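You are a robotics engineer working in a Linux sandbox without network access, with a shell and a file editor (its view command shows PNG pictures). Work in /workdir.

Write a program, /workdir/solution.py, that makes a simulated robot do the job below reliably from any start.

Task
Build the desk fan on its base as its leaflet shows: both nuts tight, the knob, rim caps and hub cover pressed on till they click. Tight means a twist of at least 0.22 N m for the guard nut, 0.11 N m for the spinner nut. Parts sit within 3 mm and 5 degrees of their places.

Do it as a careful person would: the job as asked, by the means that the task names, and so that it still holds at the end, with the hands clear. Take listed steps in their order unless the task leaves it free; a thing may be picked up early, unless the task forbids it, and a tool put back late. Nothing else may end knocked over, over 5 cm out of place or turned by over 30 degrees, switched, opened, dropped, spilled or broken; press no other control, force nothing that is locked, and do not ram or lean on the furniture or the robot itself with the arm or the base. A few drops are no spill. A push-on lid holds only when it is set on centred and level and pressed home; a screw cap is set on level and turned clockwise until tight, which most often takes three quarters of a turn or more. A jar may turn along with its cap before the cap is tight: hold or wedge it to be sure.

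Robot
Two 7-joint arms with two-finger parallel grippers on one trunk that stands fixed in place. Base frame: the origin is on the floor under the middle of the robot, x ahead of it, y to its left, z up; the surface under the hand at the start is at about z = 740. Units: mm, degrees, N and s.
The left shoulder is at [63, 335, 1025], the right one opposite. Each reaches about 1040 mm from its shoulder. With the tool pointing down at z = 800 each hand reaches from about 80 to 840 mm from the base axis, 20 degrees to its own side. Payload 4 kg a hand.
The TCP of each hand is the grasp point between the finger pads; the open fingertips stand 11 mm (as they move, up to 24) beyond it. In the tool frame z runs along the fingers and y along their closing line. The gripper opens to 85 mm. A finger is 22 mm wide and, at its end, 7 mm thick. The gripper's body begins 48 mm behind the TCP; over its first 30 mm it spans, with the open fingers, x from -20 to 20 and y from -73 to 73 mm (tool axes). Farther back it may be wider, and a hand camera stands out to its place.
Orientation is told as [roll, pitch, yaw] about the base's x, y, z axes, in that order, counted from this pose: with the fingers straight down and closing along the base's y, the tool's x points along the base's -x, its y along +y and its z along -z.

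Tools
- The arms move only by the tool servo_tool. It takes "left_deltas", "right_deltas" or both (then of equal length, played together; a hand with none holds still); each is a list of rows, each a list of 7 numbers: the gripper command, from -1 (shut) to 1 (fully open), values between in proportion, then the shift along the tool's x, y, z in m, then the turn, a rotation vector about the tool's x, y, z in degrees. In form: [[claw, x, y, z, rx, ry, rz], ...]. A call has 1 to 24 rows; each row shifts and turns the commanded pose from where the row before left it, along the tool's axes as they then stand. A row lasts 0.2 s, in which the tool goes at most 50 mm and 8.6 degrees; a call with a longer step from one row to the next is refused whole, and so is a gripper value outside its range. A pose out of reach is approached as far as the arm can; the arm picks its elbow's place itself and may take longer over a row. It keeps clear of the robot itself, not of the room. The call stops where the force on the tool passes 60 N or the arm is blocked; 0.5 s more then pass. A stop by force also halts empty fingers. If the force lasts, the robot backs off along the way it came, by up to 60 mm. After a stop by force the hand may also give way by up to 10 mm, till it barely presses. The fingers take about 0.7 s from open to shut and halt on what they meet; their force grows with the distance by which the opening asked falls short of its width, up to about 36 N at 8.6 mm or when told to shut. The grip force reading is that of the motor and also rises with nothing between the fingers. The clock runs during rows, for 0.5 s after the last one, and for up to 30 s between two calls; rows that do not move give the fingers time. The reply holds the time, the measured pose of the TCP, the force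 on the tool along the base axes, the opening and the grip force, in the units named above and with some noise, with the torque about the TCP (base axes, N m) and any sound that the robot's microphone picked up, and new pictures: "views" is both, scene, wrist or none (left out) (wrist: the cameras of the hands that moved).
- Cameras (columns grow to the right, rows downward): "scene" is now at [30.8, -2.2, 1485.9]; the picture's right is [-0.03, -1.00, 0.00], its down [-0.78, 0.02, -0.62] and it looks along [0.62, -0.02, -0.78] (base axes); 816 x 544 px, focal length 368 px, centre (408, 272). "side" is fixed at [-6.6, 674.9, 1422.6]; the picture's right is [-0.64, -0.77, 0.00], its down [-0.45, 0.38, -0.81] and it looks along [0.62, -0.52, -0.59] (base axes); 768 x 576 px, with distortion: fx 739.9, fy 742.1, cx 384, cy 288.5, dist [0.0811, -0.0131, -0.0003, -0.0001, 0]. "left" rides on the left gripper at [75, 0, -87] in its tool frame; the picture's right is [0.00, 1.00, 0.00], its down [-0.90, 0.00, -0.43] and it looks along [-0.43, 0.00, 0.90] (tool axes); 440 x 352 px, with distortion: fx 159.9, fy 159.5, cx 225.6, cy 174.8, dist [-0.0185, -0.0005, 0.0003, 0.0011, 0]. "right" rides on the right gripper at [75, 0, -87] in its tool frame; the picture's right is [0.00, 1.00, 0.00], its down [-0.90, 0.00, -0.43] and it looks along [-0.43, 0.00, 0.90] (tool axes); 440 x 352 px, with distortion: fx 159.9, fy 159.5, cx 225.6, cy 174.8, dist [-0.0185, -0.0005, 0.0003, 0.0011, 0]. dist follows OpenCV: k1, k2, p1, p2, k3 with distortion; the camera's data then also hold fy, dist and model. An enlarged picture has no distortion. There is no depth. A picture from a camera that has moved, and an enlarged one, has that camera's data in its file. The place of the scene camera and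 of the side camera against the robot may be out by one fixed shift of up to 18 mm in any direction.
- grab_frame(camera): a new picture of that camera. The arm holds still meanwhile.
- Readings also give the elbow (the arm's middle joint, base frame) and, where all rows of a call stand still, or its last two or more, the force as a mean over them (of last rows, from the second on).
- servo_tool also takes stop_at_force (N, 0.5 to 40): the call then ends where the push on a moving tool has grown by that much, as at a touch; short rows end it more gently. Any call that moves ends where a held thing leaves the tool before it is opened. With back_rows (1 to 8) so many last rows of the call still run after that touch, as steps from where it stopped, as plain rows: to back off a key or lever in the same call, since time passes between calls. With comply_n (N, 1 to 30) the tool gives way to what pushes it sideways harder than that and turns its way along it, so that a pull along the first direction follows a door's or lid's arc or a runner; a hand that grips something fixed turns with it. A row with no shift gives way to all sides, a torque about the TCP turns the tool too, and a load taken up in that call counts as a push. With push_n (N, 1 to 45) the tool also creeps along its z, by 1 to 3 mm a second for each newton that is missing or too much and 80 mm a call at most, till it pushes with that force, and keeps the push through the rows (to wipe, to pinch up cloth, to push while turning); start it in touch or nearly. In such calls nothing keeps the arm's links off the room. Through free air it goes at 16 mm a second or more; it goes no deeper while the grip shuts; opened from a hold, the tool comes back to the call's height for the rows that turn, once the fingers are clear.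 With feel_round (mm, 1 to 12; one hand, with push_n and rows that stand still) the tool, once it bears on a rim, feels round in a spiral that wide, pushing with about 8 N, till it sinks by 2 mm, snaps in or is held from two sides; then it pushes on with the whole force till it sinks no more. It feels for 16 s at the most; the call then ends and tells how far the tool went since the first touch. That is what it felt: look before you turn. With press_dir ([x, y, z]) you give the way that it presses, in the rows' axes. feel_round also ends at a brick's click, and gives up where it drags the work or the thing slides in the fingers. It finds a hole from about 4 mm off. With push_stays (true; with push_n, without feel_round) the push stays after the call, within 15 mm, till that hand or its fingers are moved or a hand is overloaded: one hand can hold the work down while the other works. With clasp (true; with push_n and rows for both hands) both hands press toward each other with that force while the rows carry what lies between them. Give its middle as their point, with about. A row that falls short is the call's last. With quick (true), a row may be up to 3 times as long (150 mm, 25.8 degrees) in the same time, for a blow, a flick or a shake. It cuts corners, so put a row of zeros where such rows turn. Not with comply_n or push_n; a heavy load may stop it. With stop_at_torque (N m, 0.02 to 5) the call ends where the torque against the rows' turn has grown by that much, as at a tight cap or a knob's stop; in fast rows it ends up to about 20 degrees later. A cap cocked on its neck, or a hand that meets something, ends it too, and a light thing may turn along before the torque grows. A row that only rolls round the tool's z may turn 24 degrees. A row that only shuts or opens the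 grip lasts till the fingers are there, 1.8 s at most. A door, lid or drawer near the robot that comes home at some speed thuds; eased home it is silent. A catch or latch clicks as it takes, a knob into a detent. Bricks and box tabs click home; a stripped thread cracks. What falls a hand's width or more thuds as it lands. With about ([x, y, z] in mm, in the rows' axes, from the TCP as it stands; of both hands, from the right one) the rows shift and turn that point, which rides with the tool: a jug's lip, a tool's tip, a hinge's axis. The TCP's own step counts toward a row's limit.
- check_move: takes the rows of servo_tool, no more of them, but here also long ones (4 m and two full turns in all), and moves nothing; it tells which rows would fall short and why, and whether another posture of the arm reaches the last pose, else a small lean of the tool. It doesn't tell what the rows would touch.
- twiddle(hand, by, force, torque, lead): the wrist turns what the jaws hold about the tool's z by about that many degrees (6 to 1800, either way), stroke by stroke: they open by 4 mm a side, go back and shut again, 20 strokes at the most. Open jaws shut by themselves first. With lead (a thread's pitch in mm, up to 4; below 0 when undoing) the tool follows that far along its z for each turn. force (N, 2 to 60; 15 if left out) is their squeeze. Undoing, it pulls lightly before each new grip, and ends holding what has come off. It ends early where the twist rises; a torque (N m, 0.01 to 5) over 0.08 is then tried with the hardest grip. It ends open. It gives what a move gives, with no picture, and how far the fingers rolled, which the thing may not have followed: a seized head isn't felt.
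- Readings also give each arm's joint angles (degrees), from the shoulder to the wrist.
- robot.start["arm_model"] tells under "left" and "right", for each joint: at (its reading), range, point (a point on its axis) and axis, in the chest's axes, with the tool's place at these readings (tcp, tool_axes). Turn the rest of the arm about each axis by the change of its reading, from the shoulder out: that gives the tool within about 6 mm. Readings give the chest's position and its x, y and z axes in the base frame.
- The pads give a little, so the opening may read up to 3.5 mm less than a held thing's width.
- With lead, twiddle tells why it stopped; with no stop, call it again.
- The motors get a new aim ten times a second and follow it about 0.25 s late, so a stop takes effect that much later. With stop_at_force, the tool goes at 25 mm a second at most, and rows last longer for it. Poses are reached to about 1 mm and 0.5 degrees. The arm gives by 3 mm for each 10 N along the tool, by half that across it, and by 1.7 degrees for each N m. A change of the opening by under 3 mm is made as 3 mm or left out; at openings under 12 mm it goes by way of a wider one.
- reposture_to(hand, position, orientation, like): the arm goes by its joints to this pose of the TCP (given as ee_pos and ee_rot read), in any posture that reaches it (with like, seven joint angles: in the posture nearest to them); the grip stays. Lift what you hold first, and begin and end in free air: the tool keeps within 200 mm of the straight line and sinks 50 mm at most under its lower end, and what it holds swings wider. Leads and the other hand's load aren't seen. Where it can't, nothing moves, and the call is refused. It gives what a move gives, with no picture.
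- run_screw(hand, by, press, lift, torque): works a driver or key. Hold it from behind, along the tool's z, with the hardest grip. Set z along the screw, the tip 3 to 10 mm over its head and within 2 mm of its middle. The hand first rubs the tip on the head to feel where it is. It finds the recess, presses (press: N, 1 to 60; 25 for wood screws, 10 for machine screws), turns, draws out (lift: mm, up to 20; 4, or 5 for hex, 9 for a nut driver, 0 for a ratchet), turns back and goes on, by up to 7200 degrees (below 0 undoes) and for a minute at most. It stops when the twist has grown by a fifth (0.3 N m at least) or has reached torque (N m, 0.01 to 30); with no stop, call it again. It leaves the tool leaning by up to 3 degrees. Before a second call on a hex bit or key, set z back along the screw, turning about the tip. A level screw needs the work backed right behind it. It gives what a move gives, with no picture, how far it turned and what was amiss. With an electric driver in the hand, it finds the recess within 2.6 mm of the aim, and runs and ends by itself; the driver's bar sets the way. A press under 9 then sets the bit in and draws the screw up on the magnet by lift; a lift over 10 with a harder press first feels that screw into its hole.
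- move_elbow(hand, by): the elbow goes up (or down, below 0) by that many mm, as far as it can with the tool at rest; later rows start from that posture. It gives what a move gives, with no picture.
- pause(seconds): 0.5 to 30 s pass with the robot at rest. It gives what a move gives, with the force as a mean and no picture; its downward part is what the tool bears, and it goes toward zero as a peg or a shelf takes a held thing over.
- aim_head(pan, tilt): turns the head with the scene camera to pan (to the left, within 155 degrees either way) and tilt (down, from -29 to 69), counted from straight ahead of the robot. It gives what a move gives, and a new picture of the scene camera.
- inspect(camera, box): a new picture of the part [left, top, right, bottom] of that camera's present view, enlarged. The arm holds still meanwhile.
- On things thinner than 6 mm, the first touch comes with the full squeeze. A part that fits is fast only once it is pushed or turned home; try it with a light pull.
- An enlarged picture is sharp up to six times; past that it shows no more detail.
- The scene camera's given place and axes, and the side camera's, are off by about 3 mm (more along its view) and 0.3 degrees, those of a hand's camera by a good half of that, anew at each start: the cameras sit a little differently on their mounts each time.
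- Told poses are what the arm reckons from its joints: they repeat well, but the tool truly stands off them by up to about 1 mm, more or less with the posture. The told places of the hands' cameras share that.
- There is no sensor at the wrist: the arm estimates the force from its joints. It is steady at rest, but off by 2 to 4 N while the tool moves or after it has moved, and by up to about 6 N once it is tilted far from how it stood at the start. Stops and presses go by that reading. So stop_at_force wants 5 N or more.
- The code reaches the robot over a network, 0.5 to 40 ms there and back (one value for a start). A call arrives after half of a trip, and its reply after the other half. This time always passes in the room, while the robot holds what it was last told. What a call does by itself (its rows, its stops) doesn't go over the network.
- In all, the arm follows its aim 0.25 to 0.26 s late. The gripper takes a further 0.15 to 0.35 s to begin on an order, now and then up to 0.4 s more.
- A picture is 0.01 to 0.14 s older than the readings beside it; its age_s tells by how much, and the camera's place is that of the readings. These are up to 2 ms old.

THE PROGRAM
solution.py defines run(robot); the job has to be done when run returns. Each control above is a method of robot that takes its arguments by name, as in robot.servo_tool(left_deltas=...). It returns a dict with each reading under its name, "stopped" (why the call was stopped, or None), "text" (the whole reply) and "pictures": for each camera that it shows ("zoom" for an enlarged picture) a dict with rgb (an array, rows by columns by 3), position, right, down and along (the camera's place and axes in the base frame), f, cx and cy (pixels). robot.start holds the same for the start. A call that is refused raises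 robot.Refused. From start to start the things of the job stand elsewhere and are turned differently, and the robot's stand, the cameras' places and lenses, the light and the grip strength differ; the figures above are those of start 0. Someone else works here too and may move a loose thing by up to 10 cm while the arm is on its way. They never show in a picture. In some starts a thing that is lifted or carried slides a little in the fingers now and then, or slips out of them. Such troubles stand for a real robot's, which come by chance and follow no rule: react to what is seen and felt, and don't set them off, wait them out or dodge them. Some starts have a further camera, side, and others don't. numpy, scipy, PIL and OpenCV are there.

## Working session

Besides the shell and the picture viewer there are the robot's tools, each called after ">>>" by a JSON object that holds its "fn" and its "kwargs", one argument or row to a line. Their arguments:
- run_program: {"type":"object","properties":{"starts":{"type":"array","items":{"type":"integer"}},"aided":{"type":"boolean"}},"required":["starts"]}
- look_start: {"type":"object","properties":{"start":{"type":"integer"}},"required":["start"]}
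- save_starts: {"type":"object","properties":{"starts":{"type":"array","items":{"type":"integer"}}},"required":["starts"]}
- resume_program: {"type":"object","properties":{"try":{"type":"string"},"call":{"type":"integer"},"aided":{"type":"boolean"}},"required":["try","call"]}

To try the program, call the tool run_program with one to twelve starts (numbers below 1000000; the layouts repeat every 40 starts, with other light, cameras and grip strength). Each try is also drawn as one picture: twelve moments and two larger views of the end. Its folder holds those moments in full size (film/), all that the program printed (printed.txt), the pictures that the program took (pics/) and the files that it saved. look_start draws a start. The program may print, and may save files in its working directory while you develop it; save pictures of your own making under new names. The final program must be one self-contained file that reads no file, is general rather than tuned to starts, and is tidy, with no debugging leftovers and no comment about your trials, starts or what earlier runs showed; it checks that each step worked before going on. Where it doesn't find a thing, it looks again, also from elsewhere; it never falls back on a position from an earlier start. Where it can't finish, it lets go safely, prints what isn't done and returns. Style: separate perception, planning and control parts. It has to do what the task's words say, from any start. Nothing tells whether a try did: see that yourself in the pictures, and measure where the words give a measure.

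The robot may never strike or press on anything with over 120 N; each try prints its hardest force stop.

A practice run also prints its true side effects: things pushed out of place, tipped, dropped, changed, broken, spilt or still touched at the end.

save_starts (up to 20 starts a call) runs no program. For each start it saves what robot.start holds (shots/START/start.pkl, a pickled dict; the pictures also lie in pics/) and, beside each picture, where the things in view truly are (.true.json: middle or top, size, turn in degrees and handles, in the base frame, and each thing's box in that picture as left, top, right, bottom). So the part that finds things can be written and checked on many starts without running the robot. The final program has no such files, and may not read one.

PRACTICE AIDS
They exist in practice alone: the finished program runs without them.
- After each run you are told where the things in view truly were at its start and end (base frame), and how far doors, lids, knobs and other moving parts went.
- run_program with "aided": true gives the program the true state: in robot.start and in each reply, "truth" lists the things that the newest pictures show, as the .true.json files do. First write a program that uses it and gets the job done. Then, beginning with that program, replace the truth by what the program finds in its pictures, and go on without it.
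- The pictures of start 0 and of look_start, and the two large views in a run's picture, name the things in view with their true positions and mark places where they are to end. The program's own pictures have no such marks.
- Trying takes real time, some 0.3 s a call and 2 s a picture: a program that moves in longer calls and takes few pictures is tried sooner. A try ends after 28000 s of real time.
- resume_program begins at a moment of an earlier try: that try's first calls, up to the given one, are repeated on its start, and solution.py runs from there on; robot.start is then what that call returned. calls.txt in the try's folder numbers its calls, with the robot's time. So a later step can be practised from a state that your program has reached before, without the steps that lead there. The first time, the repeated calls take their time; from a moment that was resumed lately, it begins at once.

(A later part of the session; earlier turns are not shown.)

```bash
cd /workdir; grep -n "Trouble\|RECOVERED\|FAILED" runs/067_start353/trace.txt | head -40; wc -l runs/067_start353/trace.txt; tail -130 runs/067_start353/trace.txt | cut -c1-220
```

```text
42:[ 902.6 #62] >>> RECOVERED
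92:[1107.4 #146] >>> RECOVERED
156:[1373.5 #257] >>> RECOVERED
197:[1523.1 #323] >>> RECOVERED
221:[1605.5 #363] >>> RECOVERED
229:[1619.2 #371]    MOVE FAILED right [ 395.1 -239.7  840. ] [  0.4   0.5 -17.6] [ 10.  26.  -6. 123.   5.  30.  -9.] w 0.0
230:[1619.2 #371] >>> Trouble: the right arm was stopped: stopped in row 6 (right hand): the held thing left the tool; the commanded pose is now the measured one.
270:[1725.3 #429] >>> Trouble: the hub cover is not seen in the fingers.
296:[1780.9 #463] >>> Trouble: the hub cover is not seen in the fingers.
320:[1828.6 #495] >>> Trouble: the hub cover is not seen in the fingers.
357 runs/067_start353/trace.txt
[1619.2 #371]    servo_tool right stopped in row 6 (right hand): the held thing left the tool; the commanded pose is now the  | p [ 395.5 -239.2  822.4] F [-2.6  0.4 -2. ] w 0.0
[1619.2 #371]    MOVE FAILED right [ 395.1 -239.7  840. ] [  0.4   0.5 -17.6] [ 10.  26.  -6. 123.   5.  30.  -9.] w 0.0
[1619.2 #371] >>> Trouble: the right arm was stopped: stopped in row 6 (right hand): the held thing left the tool; the commanded pose is now the measured one.
[1619.2 #371]    STATE 371
[1619.2 #371] free_hands
[1626.3 #375] survey
[1627.4 #378]    o048_locate_base [483.8 -44.8 740. ] yaw -179.6 tilt 0.0 s 0.55 moved [-0. -0.  0.] err [-0.2  0.2  0. ] yaw 0.4 cpu 0.5
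[1627.4 #378]    loose [('hub cover', [814.0, -242.0]), ('rim cap', [402.0, -222.0])]
[1627.4 #378]    true  [('rim cap', [410.0, -223.0, 747.0], 0), ('rim cap', [547.0, 19.0, 890.0], 0), ('rim cap', [548.0, -108.0, 890.0], 0), ('rim cap', [421.0, -109.0, 890.0], 0)]
[1632.7 #380]    o049_locate_base [485.6 -43.9 740. ] yaw -179.7 tilt 0.0 s 0.79 moved [ 1.8  1.  -0. ] err [1.6 1.1 0. ] yaw 0.3 cpu 0.4
[1635.4 #383]    o050_locate_base [485.4 -43.6 739.9] yaw -179.6 tilt 0.0 s 0.84 moved [-0.2  0.3 -0.1] err [ 1.4  1.4 -0.1] yaw 0.4 cpu 0.4
[1635.4 #384]    o051_locate_base [486.1 -44.  739.9] yaw -179.6 tilt 0.0 s 0.85 moved [ 0.6 -0.4 -0. ] err [ 2.1  1.  -0.1] yaw 0.4 cpu 0.2
[1635.4 #385]    o052_locate_seated_rim_cap [422.   19.3 882.2] yaw 135.4 tilt 0.0 s 0.00 moved [0. 0. 0.] err [-125.     0.3    0.2] cpu 0.1
[1657.2 #388]    right_elbow left [ 399.5  480.  1090.1] [ 36.  20.  83.  91. -19.  87.  24.]
[1657.2 #388] take right rim cap 
[1659.7 #390]    o053_locate_loose_rim_cap [ 408.2 -221.3  740. ] yaw -5.7 tilt 0.0 s 0.84 moved [ 6.2  0.7 -0. ] err [-1.8  1.7 -0. ] cpu 0.2
[1663.3 #392]    o054_locate_loose_rim_cap [ 408.7 -221.2  740. ] yaw -8.9 tilt 0.0 s 0.99 moved [ 0.5  0.1 -0. ] err [-1.3  1.8 -0. ] cpu 0.2
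[1668.8 #394]    lowered right touch False at [-0.2 -0.1  0.2] F [-0.6  0.9 -2.1] foot 
[1670.1 #395]    gripped [ 404.2 -222.4  767.6] [  -0.1    0.  -165.5] w 14.8 wrist -9 grasp [ 4.7  0.  27.6]
[1672.2 #396] put_on right rim cap
[1676.2 #399]    o055_locate_base [483.6 -42.7 739.9] yaw -179.4 tilt 0.0 s 0.76 moved [-2.4  1.3 -0. ] err [-0.4  2.3 -0.1] yaw 0.6 cpu 0.3
[1678.1 #401]    o056_locate_held_rim_cap [419.7  22.2 911. ] yaw 134.0 tilt 0.1 s 0.98 moved [-0.4  2.1 -3. ] err [-1.3  2.2 -3. ] cpu 0.0
[1678.1 #401]       free [ 0.2 -0.3  0.9] tilt 2.1 s 0.98
[1678.1 #402]    o057_locate_base [484.3 -43.4 739.9] yaw -179.4 tilt 0.0 s 0.81 moved [ 0.7 -0.7 -0. ] err [ 0.3  1.6 -0.1] yaw 0.6 cpu 0.2
[1681.9 #404]    servo_tool right touch  | p [416.5  21.6 915.4] F [-4.6  0.9 -0.9] w 14.8
[1681.9 #404]    lowered right touch True at [-0.9  0.8  4.8] F [-4.6  0.9 -0.9] foot [419.5  20.5 144.8]
[1684.5 #406] press right rim cap
[1688.1 #408]    servo_tool right touch  | p [420.5  19.5 922.5] F [-1.   0.2 -1.8] w 0.0
[1688.1 #408]    lowered right touch True at [ 0.2 -0.   6. ] F [-1.   0.2 -1.8] foot 
[1691.1 #410]    push right [-4.4 -0.7 14.9] p [420.9  19.6 921.4]
[1692.4 #411]    servo_tool right None snap | p [420.8  19.6 920.9] F [-5.3 -0.7 19.7] w 0.0
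[1692.4 #411]    push right [-5.3 -0.7 19.7] p [420.8  19.6 920.9]
[1695.3 #413]    STATE 413
[1695.3 #413] take right hub cover 
[1703.8 #417]    o058_locate_loose_hub_cover [ 809.1 -240.8  744. ] yaw -7.1 tilt 0.0 s 0.98 moved [-4.9  1.2 -0. ] err [ 1.1 -0.8 -0. ] cpu 0.2
[1708.6 #420]    o059_locate_loose_hub_cover [ 808.6 -240.   744. ] yaw -22.5 tilt 0.0 s 0.87 moved [-0.5  0.8 -0. ] err [ 0.6 -0.  -0. ] cpu 0.2
[1713.9 #422]    lowered right touch False at [-0.1 -0.3 -0.8] F [-0.9  1.9 -0.2] foot 
[1715.8 #423]    gripped [ 805.2 -238.3  770.5] [  0.3  -8.8 -27.2] w 41.4 wrist 136 grasp [ 0.3 -0.  26.8]
[1717.7 #424] put_on right hub cover
[1723.7 #427]    o060_locate_base [482.6 -44.4 739.8] yaw -179.5 tilt 0.0 s 0.75 moved [-1.7 -1.  -0. ] err [-1.4  0.6 -0.2] yaw 0.5 cpu 0.4
[1725.3 #429]    o061_locate_held_hub_cover [483.3 -42.6 944.9] yaw -145.0 tilt 0.2 s 0.46 moved [-0.   1.5 -0. ] err [ 0.3  1.4 -0.1] cpu 0.0
[1725.3 #429]       free [-2.  -1.2 -1.9] tilt 0.8 s 0.93
[1725.3 #429] >>> Trouble: the hub cover is not seen in the fingers.
[1725.3 #429]    STATE 429
[1725.3 #429] free_hands
[1727.3 #431] set_down right
[1736.0 #434]    servo_tool right touch  | p [383.3 142.9 766.6] F [-1.9 -0.5 -1.8] w 41.4
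[1736.0 #434]    lowered right touch True at [ 1.2 -0.3  6.1] F [-1.9 -0.5 -1.8] foot [381.2 139.7   0.1]
[1738.8 #436]    set down as hub cover [380. 140. 740.] [   0.1   -8.8 -123.9] [ 49.  56. -15.  64.  13.  71.  -8.]
[1745.3 #439]    (move repeated) right [ 400. -480. 1090.] [0.3 1.2 0.4] [-8.  8. 18. 90. -2. 82.  4.]
[1745.3 #439] survey
[1746.3 #442]    o062_locate_base [483.8 -44.6 739.8] yaw -179.4 tilt 0.0 s 0.52 moved [ 1.2 -0.2  0. ] err [-0.2  0.4 -0.2] yaw 0.6 cpu 0.5
[1746.3 #442]    loose [('hub cover', [374.0, 144.0])]
[1746.3 #442]    true  [('hub cover', [381.0, 140.0, 748.0], 0)]
[1751.0 #444]    o063_locate_base [482.7 -44.6 739.8] yaw -179.5 tilt 0.0 s 0.76 moved [-1.1 -0.  -0. ] err [-1.3  0.4 -0.2] yaw 0.5 cpu 0.4
[1752.5 #446]    o064_locate_base [482.6 -44.5 739.8] yaw -179.5 tilt 0.0 s 0.78 moved [-0.   0.1 -0. ] err [-1.4  0.5 -0.2] yaw 0.5 cpu 0.4
[1752.5 #447]    o065_locate_base [482.9 -44.5 739.7] yaw -179.5 tilt 0.0 s 0.75 moved [ 0.3 -0.1 -0.1] err [-1.1  0.5 -0.3] yaw 0.5 cpu 0.3
[1752.5 #448]    o066_locate_seated_hub_cover [482.9 -44.7 916.6] yaw -179.5 tilt 0.0 s 0.04 moved [-0.  -0.2  6.3] err [ 101.9 -184.7  176.6] cpu 0.1
[1756.6 #449] take left hub cover 
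[1760.2 #450]    right_elbow left [ 398.8  479.6 1090.4] [-6.  8. 21. 90. -3. 83.  4.]
[1762.7 #452]    o067_locate_loose_hub_cover [383.3 141.  740. ] yaw 9.2 tilt 0.0 s 0.93 moved [ 9.3 -3.  -0. ] err [ 2.3  1.  -0. ] cpu 0.2
[1766.3 #454]    o068_locate_loose_hub_cover [383.3 141.  740. ] yaw -3.7 tilt 0.0 s 0.92 moved [ 0.1 -0.  -0. ] err [ 2.3  1.  -0. ] cpu 0.3
[1771.8 #456]    lowered left touch False at [ 0.7  0.  -0.2] F [1.6 2.  1.3] foot 
[1773.7 #457]    gripped [383.9 141.1 765.1] [  0.1   0.  149. ] w 41.4 wrist 5 grasp [-0.4  0.  25.1]
[1775.8 #458] put_on left hub cover
[1779.3 #461]    o069_locate_base [486.  -44.  739.7] yaw -179.7 tilt 0.0 s 0.79 moved [ 3.1  0.5 -0. ] err [ 2.   1.  -0.3] yaw 0.3 cpu 0.3
[1780.9 #463]    o070_locate_held_hub_cover [487.5 -42.  944.9] yaw 135.4 tilt 0.1 s 0.46 moved [ 1.6  1.1 -0.1] err [ 2.5  1.  -0.1] cpu 0.0
[1780.9 #463]       free [-1.   1.3 -1.7] tilt 0.2 s 0.87
[1780.9 #463] >>> Trouble: the hub cover is not seen in the fingers.
[1780.9 #463]    STATE 463
[1780.9 #463] free_hands
[1782.9 #465] set_down left
[1791.5 #468]    servo_tool left touch  | p [380.7 139.2 765.1] F [0.2 1.1 1.7] w 41.4
[1791.5 #468]    lowered left touch True at [ 0.4 -0.6  6. ] F [0.2 1.1 1.7] foot [380.4 139.4  -0. ]
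[1793.9 #470]    set down as hub cover [380. 140. 740.] [  0.    0.1 148.6] [ 26.  30.  -7. 119.   7.  31.  -6.]
[1797.8 #472] survey
[1798.8 #475]    o071_locate_base [483.9 -44.3 739.7] yaw -179.8 tilt 0.0 s 0.52 moved [-2.1 -0.3  0. ] err [-0.1  0.7 -0.3] yaw 0.2 cpu 0.4
[1798.8 #475]    loose [('hub cover', [374.0, 144.0])]
[1798.8 #475]    true  [('hub cover', [379.0, 140.0, 748.0], 0)]
[1803.1 #477]    o072_locate_base [482.6 -44.6 739.6] yaw -179.5 tilt 0.0 s 0.76 moved [-1.3 -0.3 -0. ] err [-1.4  0.4 -0.4] yaw 0.5 cpu 0.3
[1804.4 #479]    o073_locate_base [482.6 -44.3 739.6] yaw -179.5 tilt 0.0 s 0.78 moved [-0.   0.3 -0. ] err [-1.4  0.7 -0.4] yaw 0.5 cpu 0.3
[1804.4 #480]    o074_locate_base [482.8 -44.3 739.5] yaw -179.5 tilt 0.0 s 0.78 moved [ 0.2  0.  -0.1] err [-1.2  0.7 -0.5] yaw 0.5 cpu 0.3
[1804.4 #481]    o075_locate_seated_hub_cover [482.5 -44.5 917.3] yaw -179.5 tilt 0.0 s 0.02 moved [-0.3 -0.2  7. ] err [ 103.5 -184.5  177.3] cpu 0.1
[1808.4 #482] take left hub cover 
[1810.9 #484]    o076_locate_loose_hub_cover [381.5 141.5 740. ] yaw 2.2 tilt 0.0 s 0.93 moved [ 7.5 -2.5 -0. ] err [ 2.5  1.5 -0. ] cpu 0.2
[1814.5 #486]    o077_locate_loose_hub_cover [381.4 141.6 740. ] yaw -10.1 tilt 0.0 s 0.95 moved [-0.1  0.1 -0. ] err [ 2.4  1.6 -0. ] cpu 0.2
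[1820.0 #488]    lowered left touch False at [ 0.3  0.5 -0.3] F [1.3 1.3 2.5] foot 
[1821.6 #489]    gripped [381.9 141.6 765.2] [  0.1   0.3 152.5] w 41.0 wrist 11 grasp [-0.5  0.  25.2]
[1823.7 #490] put_on left hub cover
[1827.1 #493]    o078_locate_base [485.9 -44.1 739.5] yaw -179.7 tilt 0.0 s 0.80 moved [ 3.   0.1 -0. ] err [ 1.9  0.9 -0.5] yaw 0.3 cpu 0.3
[1828.6 #495]    o079_locate_held_hub_cover [487.5 -43.6 944.8] yaw 128.7 tilt 0.1 s 0.45 moved [ 1.7  1.1 -0. ] err [ 2.5  0.4 -0.2] cpu 0.0
[1828.6 #495]       free [-0.8  1.3 -1.8] tilt 0.5 s 0.85
[1828.6 #495] >>> Trouble: the hub cover is not seen in the fingers.
[1828.6 #495]    STATE 495
[1828.6 #495] free_hands
[1830.6 #497] set_down left
[1839.0 #500]    servo_tool left touch  | p [380.5 139.  769.6] F [-0.8  0.6  0.5] w 41.4
[1839.0 #500]    lowered left touch True at [ 0.1 -0.8 10.4] F [-0.8  0.6  0.5] foot [380.2 139.2   4.4]
[1841.7 #502]    set down as hub cover [380. 140. 740.] [  0.1   0.1 148.7] [ 24.  30.  -9. 119.   8.  32.  -7.]
[1845.5 #504] survey
[1846.5 #507]    o080_locate_base [484.  -44.4 739.5] yaw -179.9 tilt 0.0 s 0.51 moved [-1.8 -0.3  0. ] err [ 0.   0.6 -0.5] yaw 0.1 cpu 0.4
[1846.5 #507]    loose [('hub cover', [372.0, 144.0])]
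[1846.5 #507]    true  [('hub cover', [379.0, 140.0, 748.0], 0)]
[1851.0 #509]    o081_locate_base [482.7 -44.6 739.5] yaw -179.5 tilt 0.0 s 0.76 moved [-1.3 -0.2 -0. ] err [-1.3  0.4 -0.5] yaw 0.5 cpu 0.3
[1852.3 #511]    o082_locate_base [482.7 -44.7 739.5] yaw -179.5 tilt 0.0 s 0.80 moved [-0.  -0.1 -0. ] err [-1.3  0.3 -0.5] yaw 0.5 cpu 0.3
[1852.3 #512]    o083_locate_base [482.8 -44.7 739.4] yaw -179.5 tilt 0.0 s 0.82 moved [ 0.1  0.1 -0.1] err [-1.2  0.3 -0.6] yaw 0.5 cpu 0.3
[1852.3 #513]    o084_locate_seated_hub_cover [482.9 -44.4 914.4] yaw -179.5 tilt 0.0 s 0.02 moved [0.1 0.2 4.1] err [ 103.9 -184.4  174.4] cpu 0.1
[1857.2 #515]    (move repeated) right [ 400. -480. 1090.] [ 0.6  0.7 -1. ] [-12.   8.  14.  90.  -2.  82.   3.]
[1857.2 #515] take left hub cover 
[1859.7 #517]    o085_locate_loose_hub_cover [381.5 140.9 740. ] yaw 6.4 tilt 0.0 s 0.93 moved [ 9.5 -3.1 -0. ] err [ 2.5  0.9 -0. ] cpu 0.2
[1863.3 #519]    o086_locate_loose_hub_cover [381.1 141.  740. ] yaw -4.9 tilt 0.0 s 0.95 moved [-0.4  0.1 -0. ] err [ 2.1  1.  -0. ] cpu 0.2
[1868.8 #521]    lowered left touch False at [-0.4  0.2  0.1] F [-0.2  0.6 -1. ] foot 
[1870.9 #522]    gripped [380.6 141.1 765.5] [ -0.2   0.2 146.2] w 41.4 wrist 8 grasp [ 0.4 -0.  25.5]
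[1873.0 #523] put_on left hub cover
[1876.4 #526]    o087_locate_base [486.2 -43.6 739.4] yaw -179.7 tilt 0.0 s 0.81 moved [ 3.4  1.1 -0. ] err [ 2.2  1.4 -0.6] yaw 0.3 cpu 0.3
[1878.0 #528]    o088_locate_held_hub_cover [488.5 -42.2 945. ] yaw 142.0 tilt 0.2 s 0.49 moved [ 2.2  1.2 -0. ] err [ 2.5  0.8 -0. ] cpu 0.0
[1878.0 #528]       free [-1.1  1.  -1.6] tilt 1.1 s 0.82
[1878.0 #529]    o089_locate_base [486.1 -43.9 739.3] yaw -179.7 tilt 0.0 s 0.81 moved [-0.  -0.3 -0. ] err [ 2.1  1.1 -0.7] yaw 0.3 cpu 0.3
[1882.1 #531]    servo_tool left touch  | p [483.9 -44.2 936.9] F [-1.4  0.9  1.9] w 41.4
[1882.1 #531]    lowered left touch True at [0.4 0.1 3.1] F [-1.4  0.9  1.9] foot [486.6 -43.6 171.4]
[1884.9 #533] press left hub cover
[1888.8 #535]    servo_tool left touch  | p [485.9 -44.  952.5] F [-1.3 -0.4  2.3] w 0.0
[1888.8 #535]    lowered left touch True at [ 0.  -0.2  5.8] F [-1.3 -0.4  2.3] foot 
[1890.5 #536]    push left [-1.1 -0.5 13.7] p [485.9 -43.9 952.3]
[1891.8 #537]    push left [-2.   0.2 18. ] p [486.  -44.1 952.2]
[1893.2 #538]    push left [-2.1  0.  22.4] p [486.  -44.1 952.1]
[1894.5 #539]    servo_tool left None snap | p [485.5 -44.2 951. ] F [-3.2  0.9 25.4] w 0.0
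[1894.5 #539]    push left [-3.2  0.9 25.4] p [485.5 -44.2 951. ]
[1897.3 #541]    STATE 541
[1897.3 #541] free_hands
```

```bash
cd /workdir; cat src/z_job.py
```

```text
# ============================================================================
# The job
# ============================================================================

ATTEMPTS = 8
TABLE_CORNERS = np.array([(x, y, TABLE_Z) for x in (250, 880) for y in (-620, 620)])
SPOTTING_ORDER = (REAR_GUARD, DOME, PROPELLER, HUB_COVER, GUARD_NUT, KNOB, SPINNER, RIM_CAP)
SEARCH_STATIONS = np.array([(420, 400), (660, 400), (660, 130), (420, 130),
                            (420, -130), (660, -130), (660, -400), (420, -400)])
PRESS_DEPTHS = range(8, 42, 3)
HARDEST_PRESS = 50.0
STEADYING_PUSH, TRAY_PUSH = 15.0, 45.0


class Job:

    def __init__(self, robot):
        self.link = Link(robot)
        self.arms = [Arm(self.link, side) for side in ("left", "right")]
        self.head = HeadCamera(self.link, "scene")
        self.world = World()
        self.steps, self.pan, self.surveyed = list(LEAFLET), 0, False
        self.clicks_before, self.presses = 0, 0

    def other(self, arm):
        return self.arms[arm is self.arms[0]]

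    def nearest_arm(self, point):
        """The nearer arm, unless the point is too close under its shoulder."""
        return min(self.arms, key=lambda arm: (arm.reach.distance(point) < CRAMPED,
                                               arm.reach.distance(point)))

    # ---- Looking round

    def overview(self):
        for arm in self.arms:
            arm.park()
        self.head.aim(self.pan, 53)
        picture = self.head.look(TABLE_CORNERS).picture
        self.head.gains = colour_gains(self.head.view(picture),
                                       plan_points(TABLE_Z)[70:290:4, 70:-70:4].reshape(-1, 3))
        return self.head.view(picture)

    def missing(self, part):
        """How many of a part are still to be fitted, but are not known to lie anywhere."""
        return sum(step.part is part for step in self.steps) - len(self.world.loose_ones(part))

    def pending(self):
        """The next part, as it would stand on its seat."""
        return [(step.part, self.world.seat(step, step.rest)) for step in self.steps[:1]]

    def fan_model(self):
        """The fan so far. Its next part hides some of it: in the fingers, or maybe on its seat."""
        world = self.world
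        held = [(arm.held, arm.pose @ arm.grasp) for arm in self.arms if arm.held]
        maybe = [(part, world.fan.inverse() @ pose) for part, pose in self.pending() if not held]
        return Model(world.built, held, maybe)

    def known(self):
        """What may hide a loose part, or be mistaken for one."""
        return self.world.parts() + [seated for seated in self.pending() if not seated[0].is_big]

    def spot_loose(self, view):
        """Takes stock of the parts that are still to be fitted.

        One that does not show now counts as hidden, till a closer look fails to find it.
        """
        world = self.world
        earlier = [thing for thing in world.loose if thing not in world.mirages]
        spotter, world.loose = Spotter(view, world.table), []
        for part in SPOTTING_ORDER:
            mirages = [thing.pose.p for thing in world.mirages if thing.part.upright is part]
            spots = spotter.spot(part, self.known(), self.missing(part), mirages)
            world.loose += [Thing(part, spot) for spot in spots]
            hidden = [thing for thing in earlier if thing.part.upright is part and all(
                np.linalg.norm(thing.pose.p - spot.p) > 20 for spot in spots)]
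            world.loose += hidden[:self.missing(part)]

    def survey(self):
        view = self.overview()
        table = Table(view)
        if table.covers(self.world.table):
            self.world.table = table
        try:
            self.find_fan(self.head)
        except Trouble:
            self.watch_fan(self.nearest_arm(self.world.fan.p))
        self.spot_loose(view)

    def look_for(self, arm, part):
        """One more of a part in a hand's view: on the table, on things, or under the guard."""
        world, view = self.world, arm.camera.look()
        others = [thing.pose.p for thing in world.loose_ones(part)]
        known, slack = ([], 4) if part.is_big else (self.known(), 0)
        for relief in (None, world.relief(part), world.relief(part, HEADROOM)):
            for spot in Spotter(view, world.table, relief, slack).spot(part, known, 3, others):
                close = arm.camera.look(part.bounds(spot, 22))
                stance, pose, support = locate_loose(close, part, spot, world.parts())
                if support > ENOUGH:
                    return Thing(stance, pose)
        return None

    def search(self, part):
        """Looks for one more of a part with the hands' cameras: round the fan, then all over."""
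        fan = self.world.fan
        tour = [*((fan.p, roll, None) for roll in (0, 110, -110)),
                *((fan(heading(a) * 140), 0, fan.yaw + a + 180) for a in range(0, 360, 90)),
                *((np.r_[spot, TABLE_Z], 0, None) for spot in SEARCH_STATIONS)]
        for station, roll, yaw in tour:
            arm = self.nearest_arm(station)
            self.other(arm).park()
            arm.set_opening(85)
            arm.travel(arm.reach.over(station, TRAVEL_Z + 30, roll, yaw))
            thing = self.look_for(arm, part)
            if thing:
                return self.world.loose.append(thing)

    def is_covered(self, view):
        """Whether a guard that is still to be fitted lies askew on the fan, and hides it."""
        return not any(arm.held for arm in self.arms) and any(
            locate_seated(view, part, seat, seat, self.world.fan_parts())[1] > SURELY
            for part, seat in self.pending() if part.period)

    def find_fan(self, camera):
        """Measures the fan where it stood, else within a hand's breadth of there."""
        world = self.world
        for reach, turned in ((10, 4), (130, 40)):
            view = camera.look(world.fan_bounds(reach))
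            pose, support = locate(view, self.fan_model(), world.fan, reach, turns_of(BASE, turned))
            if support > ENOUGH:
                world.fan = pose
            if support > ENOUGH or self.is_covered(view):
                return view
        raise Trouble("the fan is not in sight")

    def watch_fan(self, arm):
        self.other(arm).park()
        arm.travel(arm.reach.over(self.world.fan.p, TRAVEL_Z))
        return self.find_fan(arm.camera)

    # ---- Getting ready

    def find_base(self):
        """Finds the base from the head, then sets the head camera's place right by a hand's."""
        world, head = self.world, self.head
        view = self.overview()
        world.table = Table(view)
        for spot in Spotter(view, world.table).spot(BASE, [], 2):
            close = head.look(BASE.bounds(spot))
            world.fan, support = locate_base(close, spot)
            if support > ENOUGH:
                break
        else:
            self.pan = 15 if self.pan <= 0 else -15
            raise Trouble("the base is not in sight")
        from_head, _ = fit_pose([close], Model.of(BASE), world.fan, (30, 30, 30, 0.3, 0.3, 4))

        arm = self.nearest_arm(world.fan.p)
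        arm.travel(arm.reach.over(world.fan.p, TRAVEL_Z, 90))
        self.balance_colours(arm)
        seen = arm.camera.look(BASE.bounds(world.fan, 30))
        world.fan, support = locate(seen, Model.of(BASE), world.fan, 32, turns_of(BASE, 4))
        if support < ENOUGH:
            raise Trouble("the base is not where the head camera saw it")
        head.mount = head.mount.shifted((world.fan.p - from_head.p) @ close.told.R)
        view = head.view(view.picture)
        world.table = Table(view)
        self.spot_loose(view)
        self.surveyed = True

    def balance_colours(self, arm):
        bare = plan_points(TABLE_Z)[grown(self.world.table.bare, -20)]
        near = np.linalg.norm(bare - arm.pose.p, axis=1) < 550
        arm.camera.gains = colour_gains(arm.camera.look(), bare[near][::4])

    def draw_base_near(self):
        """Carries the base just clear of the table to where both hands can work on it."""
        world = self.world
        shift = plan_base_shift(world, [arm.reach for arm in self.arms])
        if not shift.any():
            return
        arm, base = self.nearest_arm(world.fan.p), Thing(BASE, world.fan)
        goal = world.fan.p + shift
        self.take(arm, base)
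        arm.play(arm.rows_to(arm.aim.shifted(UP * 9), 3))    # stretched out, the arm sags under it
        arm.move(arm.aim.shifted(goal - base.pose.p), 10)
        arm.feel(arm.aim.shifted(-UP * 10), step=2)
        world.fan = Pose.level(goal, base.pose.yaw)
        arm.let_go(BASE)
        arm.rise(step=GENTLY)

    def calibrate(self, arm):
        """Finds how a hand's camera sits, from views of the base from both sides."""
        world, views, places = self.world, [], []
        self.other(arm).park()
        for roll, back in ((90, 0), (-90, 0), (-90, 45)):
            arm.travel(arm.reach.over(world.fan.p, 945, roll) @ Pose((back, 0, 0)))
            if not views:
                self.balance_colours(arm)
            views.append(self.find_fan(arm.camera))
            views.append(arm.camera.look(world.fan(
                [heading(a) * 45 + UP * z for a in range(0, 360, 30) for z in (100, 150)])))
            places.append(world.fan.p)
        if np.ptp(places, axis=0).max() > 16:
            raise Trouble("the base has moved between two pictures")
        arm.camera.mount, world.fan = fit_mount(views, Model.of(BASE), world.fan)

    # ---- Taking a part

    def measure(self, arm, thing):
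        """Measures a thing from where the hand is, and the stance that it has."""
        part = thing.part
        view = arm.camera.look(part.bounds(thing.pose, 22))
        if part is BASE:
            pose, support = locate(view, Model.of(part), thing.pose, 18, turns_of(part, 4))
        else:
            part, pose, support = locate_loose(view, part, thing.pose, self.world.parts(but=thing))
        if support < ENOUGH:
            self.world.mirages.append(thing)
            raise Trouble(f"the {part.name} is not where it was")
        thing.part, thing.pose = part, pose

    def look_down(self, arm, thing, grip, height):
        arm.set_opening(thing.part.width + FINGER_ROOM)
        arm.travel(arm.reach.above(grip, height))
        self.measure(arm, thing)

    def line_up(self, arm, thing, offset):
        """Brings the open hand over a thing, and gives the tool pose that takes it."""
        self.look_down(arm, thing, plan_grip(self.world, arm.reach, thing, offset), TRAVEL_Z)
        for last in (False, False, True):
            part, pose = thing.part, thing.pose
            grip = plan_grip(self.world, arm.reach, thing, offset)
            self.look_down(arm, thing, grip, max(HOVER_Z, pose.p[2] + part.height + 48))
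            period = 360 if part.fallen and not last else part.period
            turned = wrap(thing.pose.yaw - pose.yaw, period) if period else 0.0
            if thing.part is part and abs(turned) < 20:
                return Pose.level(thing.pose.p, turned) @ grip.shifted(-pose.p)
        raise Trouble(f"it is not clear how the {thing.part.name} lies")

    def take(self, arm, thing, offset=0.0):
        """Closes the fingers on a thing where it stands."""
        grip, part = self.line_up(arm, thing, offset), thing.part
        arm.move(arm.reach.above(grip, arm.aim.p[2]))
        low_enough = grip.p[2] + part.spare
        if arm.lower(grip, (TOUCH, TOUCH + 3), low_enough):
            arm.move(arm.aim.shifted(UP * 1.0))
        if arm.pose.p[2] > low_enough + 1.5:
            self.world.misses.append(grip)
            raise Trouble(f"the fingers met something on their way to the {part.name}")
        arm.grip(0)
        if not arm.holds(part):
            self.world.misses.append(grip)
            arm.let_go(part)
            raise Trouble(f"the fingers did not get the {part.name}")
        arm.held, arm.grasp = part, expected_grasp(arm.pose, thing)

    def set_down(self, arm):
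        """Sets what a hand holds on a clear spot of the table, and lets go."""
        arm.rise(step=GENTLY)
        tool, thing = plan_setting_down(self.world, arm.reach, arm.held, arm.grasp, arm.pose.p)
        arm.travel(tool.shifted(UP * 40))
        arm.lower(tool.shifted(-UP * 6), (TOUCH, TOUCH + 3), tool.p[2] + 10)
        arm.let_go(arm.held)
        self.world.loose.append(thing)
        arm.move(arm.aim.shifted(UP * 45), GENTLY)
        return thing

    def draw_out(self, thing):
        """Takes a part from under the guard with a leant hand, and sets it down in the clear."""
        world, planned_for = self.world, thing.pose.p
        arm, grip, _ = min(((arm, *plan_drawing_out(world, arm.reach, thing)) for arm in self.arms),
                           key=lambda plan: plan[2])
        world.misses.append(grip)                # should this fail, another way in is tried next
        self.other(arm).park()
        arm.set_opening(2 * thing.part.radius + FINGER_ROOM)
        arm.travel(grip @ STAND_OFF)
        self.measure(arm, thing)
        grip = grip.shifted(thing.pose.p - planned_for)
        arm.move(grip @ STAND_OFF)
        arm.lower(grip, (TOUCH, TOUCH + 3), grip.p[2] + 1.5)
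        arm.grip(0)
        grasp = expected_grasp(arm.pose, thing)
        arm.play(arm.rows_to(grip @ STAND_OFF, GENTLY))    # a lost part stops this half way out
        arm.move(grip @ STAND_OFF, GENTLY)
        if not arm.is_gripping:
            raise Trouble(f"the fingers did not get the {thing.part.name} from under the guard")
        arm.held, arm.grasp = thing.part, grasp
        world.loose.remove(thing)
        return self.set_down(arm)

    def bear_on(self, helper, tool, force):
        """One hand holds something down with its shut fingers."""
        helper.set_opening(0)
        helper.travel(tool.shifted(UP * 30))
        helper.lower(tool.shifted(-UP * 4), (6, 9), tool.p[2] + 14, step=2)
        if not -4 < helper.pose.p[2] - tool.p[2] < 16:
            raise Trouble("what is to be held down is not felt")
        helper.bear_down(force)

    def turn_over(self, giver, taker):
        """Passes an inverted part to the other hand, which then holds it by its top."""
        stance, part, back = giver.held, giver.held.upright, Pose(-UP * 70)
        offer, grip = plan_handover(giver.reach, stance, giver.grasp)
        giver.travel(giver.reach.above(offer, REST_Z))
        giver.move(offer)
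        taker.set_opening(part.width + 2 * FINGER_ROOM)
        taker.move(grip @ back)
        taker.feel(grip)
        taker.grip(0)
        got_it = taker.holds(part)
        if got_it:
            thing = Thing(part, giver.pose @ giver.grasp @ stance.flip)
            taker.held, taker.grasp = part, expected_grasp(taker.pose, thing)
        leaving, held = (giver, stance) if got_it else (taker, part)
        leaving.let_go(held)
        leaving.move(leaving.aim @ back, GENTLY)
        leaving.park()
        if not got_it:
            raise Trouble(f"the other hand did not get the {part.name}")

    def fetch(self, thing, step):
        """Lifts a loose part, and gives the arm that holds it.

        One that has fallen over or may lie askew is first stood level.
        """
        if self.world.is_sheltered(thing):
            thing = self.draw_out(thing)
        world, arm = self.world, self.nearest_arm(thing.pose.p)
        for _ in range(6):
            helper = self.other(arm)
            helper.park()
            wedged, offset = world.is_wedged(thing), plan_offset(world, arm.reach, step)
            if wedged:
                grip = plan_grip(world, arm.reach, thing, offset)
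                arm.park()
                self.bear_on(helper, plan_tray_hold(world, helper.reach, thing, grip), TRAY_PUSH)
            self.take(arm, thing, offset)
            if wedged:
                arm.pull_free()
            world.loose.remove(thing)
            self.clicks_before, self.presses = self.link.clicks, 0
            arm.rise(max(HOVER_Z, arm.aim.p[2] + 60), GENTLY)
            helper.park()
            if world.stands_level(thing):
                return arm
            if thing.part.fallen and thing.part.is_big:
                self.turn_over(arm, helper)
                arm = helper
            thing = self.set_down(arm)
        raise Trouble(f"the {step.part.name} does not stand level")

    # ---- Fitting a part

    def check_grasp(self, arm):
        """Measures how the held part sits in the fingers; tells whether it is seen there."""
        expected = arm.pose @ arm.grasp
        view = arm.camera.look(arm.held.bounds(expected, 14))
        pose, support = locate_held(view, arm.held, expected, self.world.fan_parts())
        if support > ENOUGH:
            arm.grasp = arm.pose.inverse() @ pose
        return support > ENOUGH

    def check_seat(self, arm, step):
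        """Measures the fan from close by a step's seat."""
        world = self.world
        view = arm.camera.look(step.part.bounds(world.seat(step, step.rest - 12), 40))
        pose, support = locate(view, self.fan_model(), world.fan, 5, spread=SLIDING)
        if support > ENOUGH:
            world.fan = pose
        else:
            self.find_fan(arm.camera)

    def insert(self, arm, step, tool_at):
        """Feels the held part down from over its seat; tells whether it has entered."""
        def foot():
            return (arm.pose @ arm.grasp).p[2] - TABLE_Z

        def lower(forces):
            goal = arm.aim.shifted(UP * (tool_at(step.rest - 3).p[2] - arm.aim.p[2]))
            arm.lower(goal, forces, tool_at(step.rest + 1.8).p[2], step=2.5)

        lower((6, 9))
        if foot() > step.sunk and not step.part.is_big:
            self.check_grasp(arm)
        if step.sunk < foot() < step.mouth + 3:
            arm.feel_round()
            lower((6,))
        return arm.holds(step.part) and (foot() < step.sunk or arm.is_caught())

    def put_on(self, arm, step):
        """Lowers the held part onto its seat and lets it go there."""
        world, part = self.world, step.part
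        turned, _ = plan_placing(world, arm.reach, part, arm.grasp, world.seat(step, step.rest))

        def tool_at(height):
            return world.seat(step, height) @ turned @ arm.grasp.inverse()

        for _ in range(2):
            arm.travel(plan_lookout(arm.reach, part, arm.grasp, tool_at(step.rest), arm.aim.p))
            self.find_fan(arm.camera)
            if not part.is_big:
                arm.travel(tool_at(step.mouth + 22))
            if not self.check_grasp(arm):
                raise Trouble(f"the {part.name} is not seen in the fingers")
            if not part.is_big:
                self.check_seat(arm, step)
            arm.travel(tool_at(step.mouth + 6))
            if self.insert(arm, step, tool_at):
                arm.let_go(part)
                arm.rise(TABLE_Z + step.mouth + part.height + 45, GENTLY)
                return
            arm.rise(step=GENTLY)
        raise Trouble(f"the {part.name} does not go onto its seat")

    def on_seat(self, arm, step):
        """The pose of a step's part if it is on its seat. A guard askew there counts as loose."""
        world, part = self.world, step.part
        if step.clicks and self.clicked():
            return world.seat(step, step.home)
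        yaw, seat = yaw_and_tilt(arm.aim)[0], world.seat(step, step.rest).p
        if part.is_big:
            arm.travel(arm.reach.over(seat, TRAVEL_Z, yaw=yaw))
            view = self.find_fan(arm.camera)
        else:
            arm.travel(arm.reach.over(seat, seat[2] + part.height + 65, yaw=yaw))
            self.find_fan(arm.camera)
            self.check_seat(arm, step)
            view = arm.camera.look(part.bounds(world.seat(step, step.rest), 20))
        low, high = (world.seat(step, height) for height in
                     (step.home, step.sunk if step.clicks else step.rest))
        pose, support = locate_seated(view, part, low, high, world.fan_parts())
        if support <= SURELY:
            return None
        if part.period:
            world.loose = [thing for thing in world.loose if thing.part.upright is not part]
        if (np.linalg.norm((pose.p - low.p)[:2]) < 3 and pose.tilt < 2.5
                and low.p[2] - 3 < pose.p[2] < high.p[2] + 3):
            return pose
        if part.period:
            world.loose.append(Thing(part, pose))
        return None

    def press(self, arm, step):
        """Presses on a part with shut fingers, harder and harder till it clicks."""
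        world = self.world
        top = world.seat(step, step.rest).p + UP * (step.part.height + fingertip(0))
        highest = top[2] + step.sunk - step.rest + 1
        arm.set_opening(0)
        arm.travel(tool_pose(top + UP * 12, yaw_and_tilt(arm.aim)[0]))
        arm.lower(arm.aim.shifted(-UP * 18), (6, 9), top[2] + 3, step=2)
        touch, clicks = arm.pose, self.link.clicks
        if not top[2] - 4 < touch.p[2] < highest:
            raise Trouble(f"the {step.part.name} is not felt on its seat")
        way = plan_press_way(world, arm.reach, step)
        for depth in PRESS_DEPTHS:
            stopped = arm.play(arm.rows_to(touch.shifted(way * depth), 2.5) + arm.still(2))
            if stopped or self.link.clicks > clicks or arm.push > HARDEST_PRESS:
                break
        arm.play(arm.rows_to(touch.shifted(UP * 2), 4))
        arm.rise(top[2] + 30, GENTLY)

    def steady(self, helper):
        """One hand bears down on the base's plate, so that it does not turn with a nut."""
        self.watch_fan(helper)
        self.bear_on(helper, plan_steadying(self.world, helper.reach), STEADYING_PUSH)

    def screw(self, arm, step, nut):
        """Runs a nut down its thread in long strokes, then tightens it."""
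        part = step.part
        tool = tool_pose(nut.p + UP * (part.tips + fingertip(part.width)), arm.stroke_yaw())
        arm.set_opening(part.width + FINGER_ROOM)
        arm.move(Pose(arm.aim.p, tool.R))
        arm.move(Pose([*tool.p[:2], arm.aim.p[2]], tool.R))
        arm.lower(tool, (TOUCH, TOUCH + 3), tool.p[2] + 2)
        if arm.pose.p[2] > tool.p[2] + 2:
            raise Trouble(f"the fingers do not get round the {part.name}")
        to_go = min(nut.p[2] - TABLE_Z, step.rest) - step.home
        for stroke in range(int(max(to_go - 0.3, 0) / STROKE_FEED)):
            arm.stroke(part.width, STROKE_FEED + (stroke == 0))
        stops = 0
        for _ in range(5):
            if stops < 2:
                stops += arm.twiddle(90 if stops else 540, step.torque)
        arm.let_go(part)
        arm.rise(arm.aim.p[2] + 45, GENTLY)
        if stops < 2:
            raise Trouble(f"the {part.name} does not come tight")

    def clicked(self):
        return self.link.clicks > self.clicks_before

    def press_home(self, arm, step):
        """Makes sure of a push fit: it clicks, or else stays put under the hardest press twice."""
        if not self.clicked():
            self.press(arm, step)
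            self.presses += 1
        if not self.clicked() and self.presses < 2:
            raise Trouble(f"the {step.part.name} does not click")

    def loose_part(self, part, again):
        world = self.world
        if again and self.missing(part):
            self.search(part)
        if not world.loose_ones(part):
            raise Trouble(f"no {part.name} is in sight")
        return min(world.loose_ones(part), key=lambda t: np.linalg.norm(t.pose.p - world.fan.p))

    def fit(self, step, again):
        """One step of the leaflet. Once tried before, its part may be on its seat already."""
        world, part = self.world, step.part
        arm, pose = self.nearest_arm(world.seat(step, 0).p), None
        if again:
            view = self.watch_fan(arm)
            if step.torque:
                world.fan, _ = locate_turned(view, self.fan_model(), world.fan)
            pose = self.on_seat(arm, step)
        if pose is None:
            arm = self.fetch(self.loose_part(part, again), step)
            self.put_on(arm, step)
        if step.clicks:
            self.press_home(arm, step)
        if step.torque:
            self.steady(self.other(arm))
        pose = self.on_seat(arm, step)
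        if pose and step.torque:
            self.screw(arm, step, pose)
            pose = self.on_seat(arm, step)
            arm.park()
            if pose and pose.p[2] > TABLE_Z + step.home + 3:
                raise Trouble(f"the {part.name} is stuck above its seat")
        if pose is None:
            raise Trouble(f"the {part.name} is not on its seat")
        seat = Pose.level(np.r_[pose.p[:2], TABLE_Z + step.home], pose.yaw)
        world.built.append((part, world.fan.inverse() @ seat))

    # ---- The whole

    def release(self, arm):
        """Opens the fingers, unless they hold a part that can be put down elsewhere."""
        if arm.held is BASE:
            if arm.is_gripping:
                arm.feel(arm.aim.shifted(-UP * 10), step=2)
            base = arm.pose @ arm.grasp
            self.world.fan = Pose.level([*base.p[:2], TABLE_Z], base.yaw)
        elif arm.held and arm.is_gripping:
            return
        arm.held = None
        if arm.is_gripping:
            arm.set_opening(arm.opening + FINGER_ROOM)
        arm.play(arm.still())

    def free_hands(self):
        """Puts down what the hands hold, and takes them clear of everything."""
        for arm in sorted(self.arms, key=lambda arm: arm.lean):
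            self.release(arm)
            arm.rise(step=GENTLY)
            if not arm.held:
                arm.park()
        for arm in self.arms:
            if arm.held:
                self.set_down(arm)
                arm.park()

    def persist(self, action):
        """Tries something several times, with a new look round after each trouble."""
        for attempt in range(ATTEMPTS):
            try:
                if attempt:
                    self.free_hands()
                    if self.surveyed:
                        self.survey()
                return action(attempt > 0)
            except Trouble as trouble:
                print(f"Trouble: {trouble}.")
        raise Trouble("giving up")

    def build(self):
        self.persist(lambda again: self.find_base())
        self.persist(lambda again: self.draw_base_near())
        for arm in reversed(self.arms):
            self.persist(lambda again: self.calibrate(arm))
        while self.steps:
            self.clicks_before, self.presses = self.link.clicks, 0
            self.persist(lambda again: self.fit(self.steps[0], again))
            print(f"Fitted the {self.steps.pop(0).part.name}.")


def run(robot):
    job = Job(robot)
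    try:
        job.build()
    except Trouble:
        print("Not done: " + ", ".join(step.part.name for step in job.steps) + ".")
    for _ in range(3):
        try:
            return job.free_hands()
        except Trouble as trouble:
            print(f"Trouble in taking the hands clear: {trouble}.")
```

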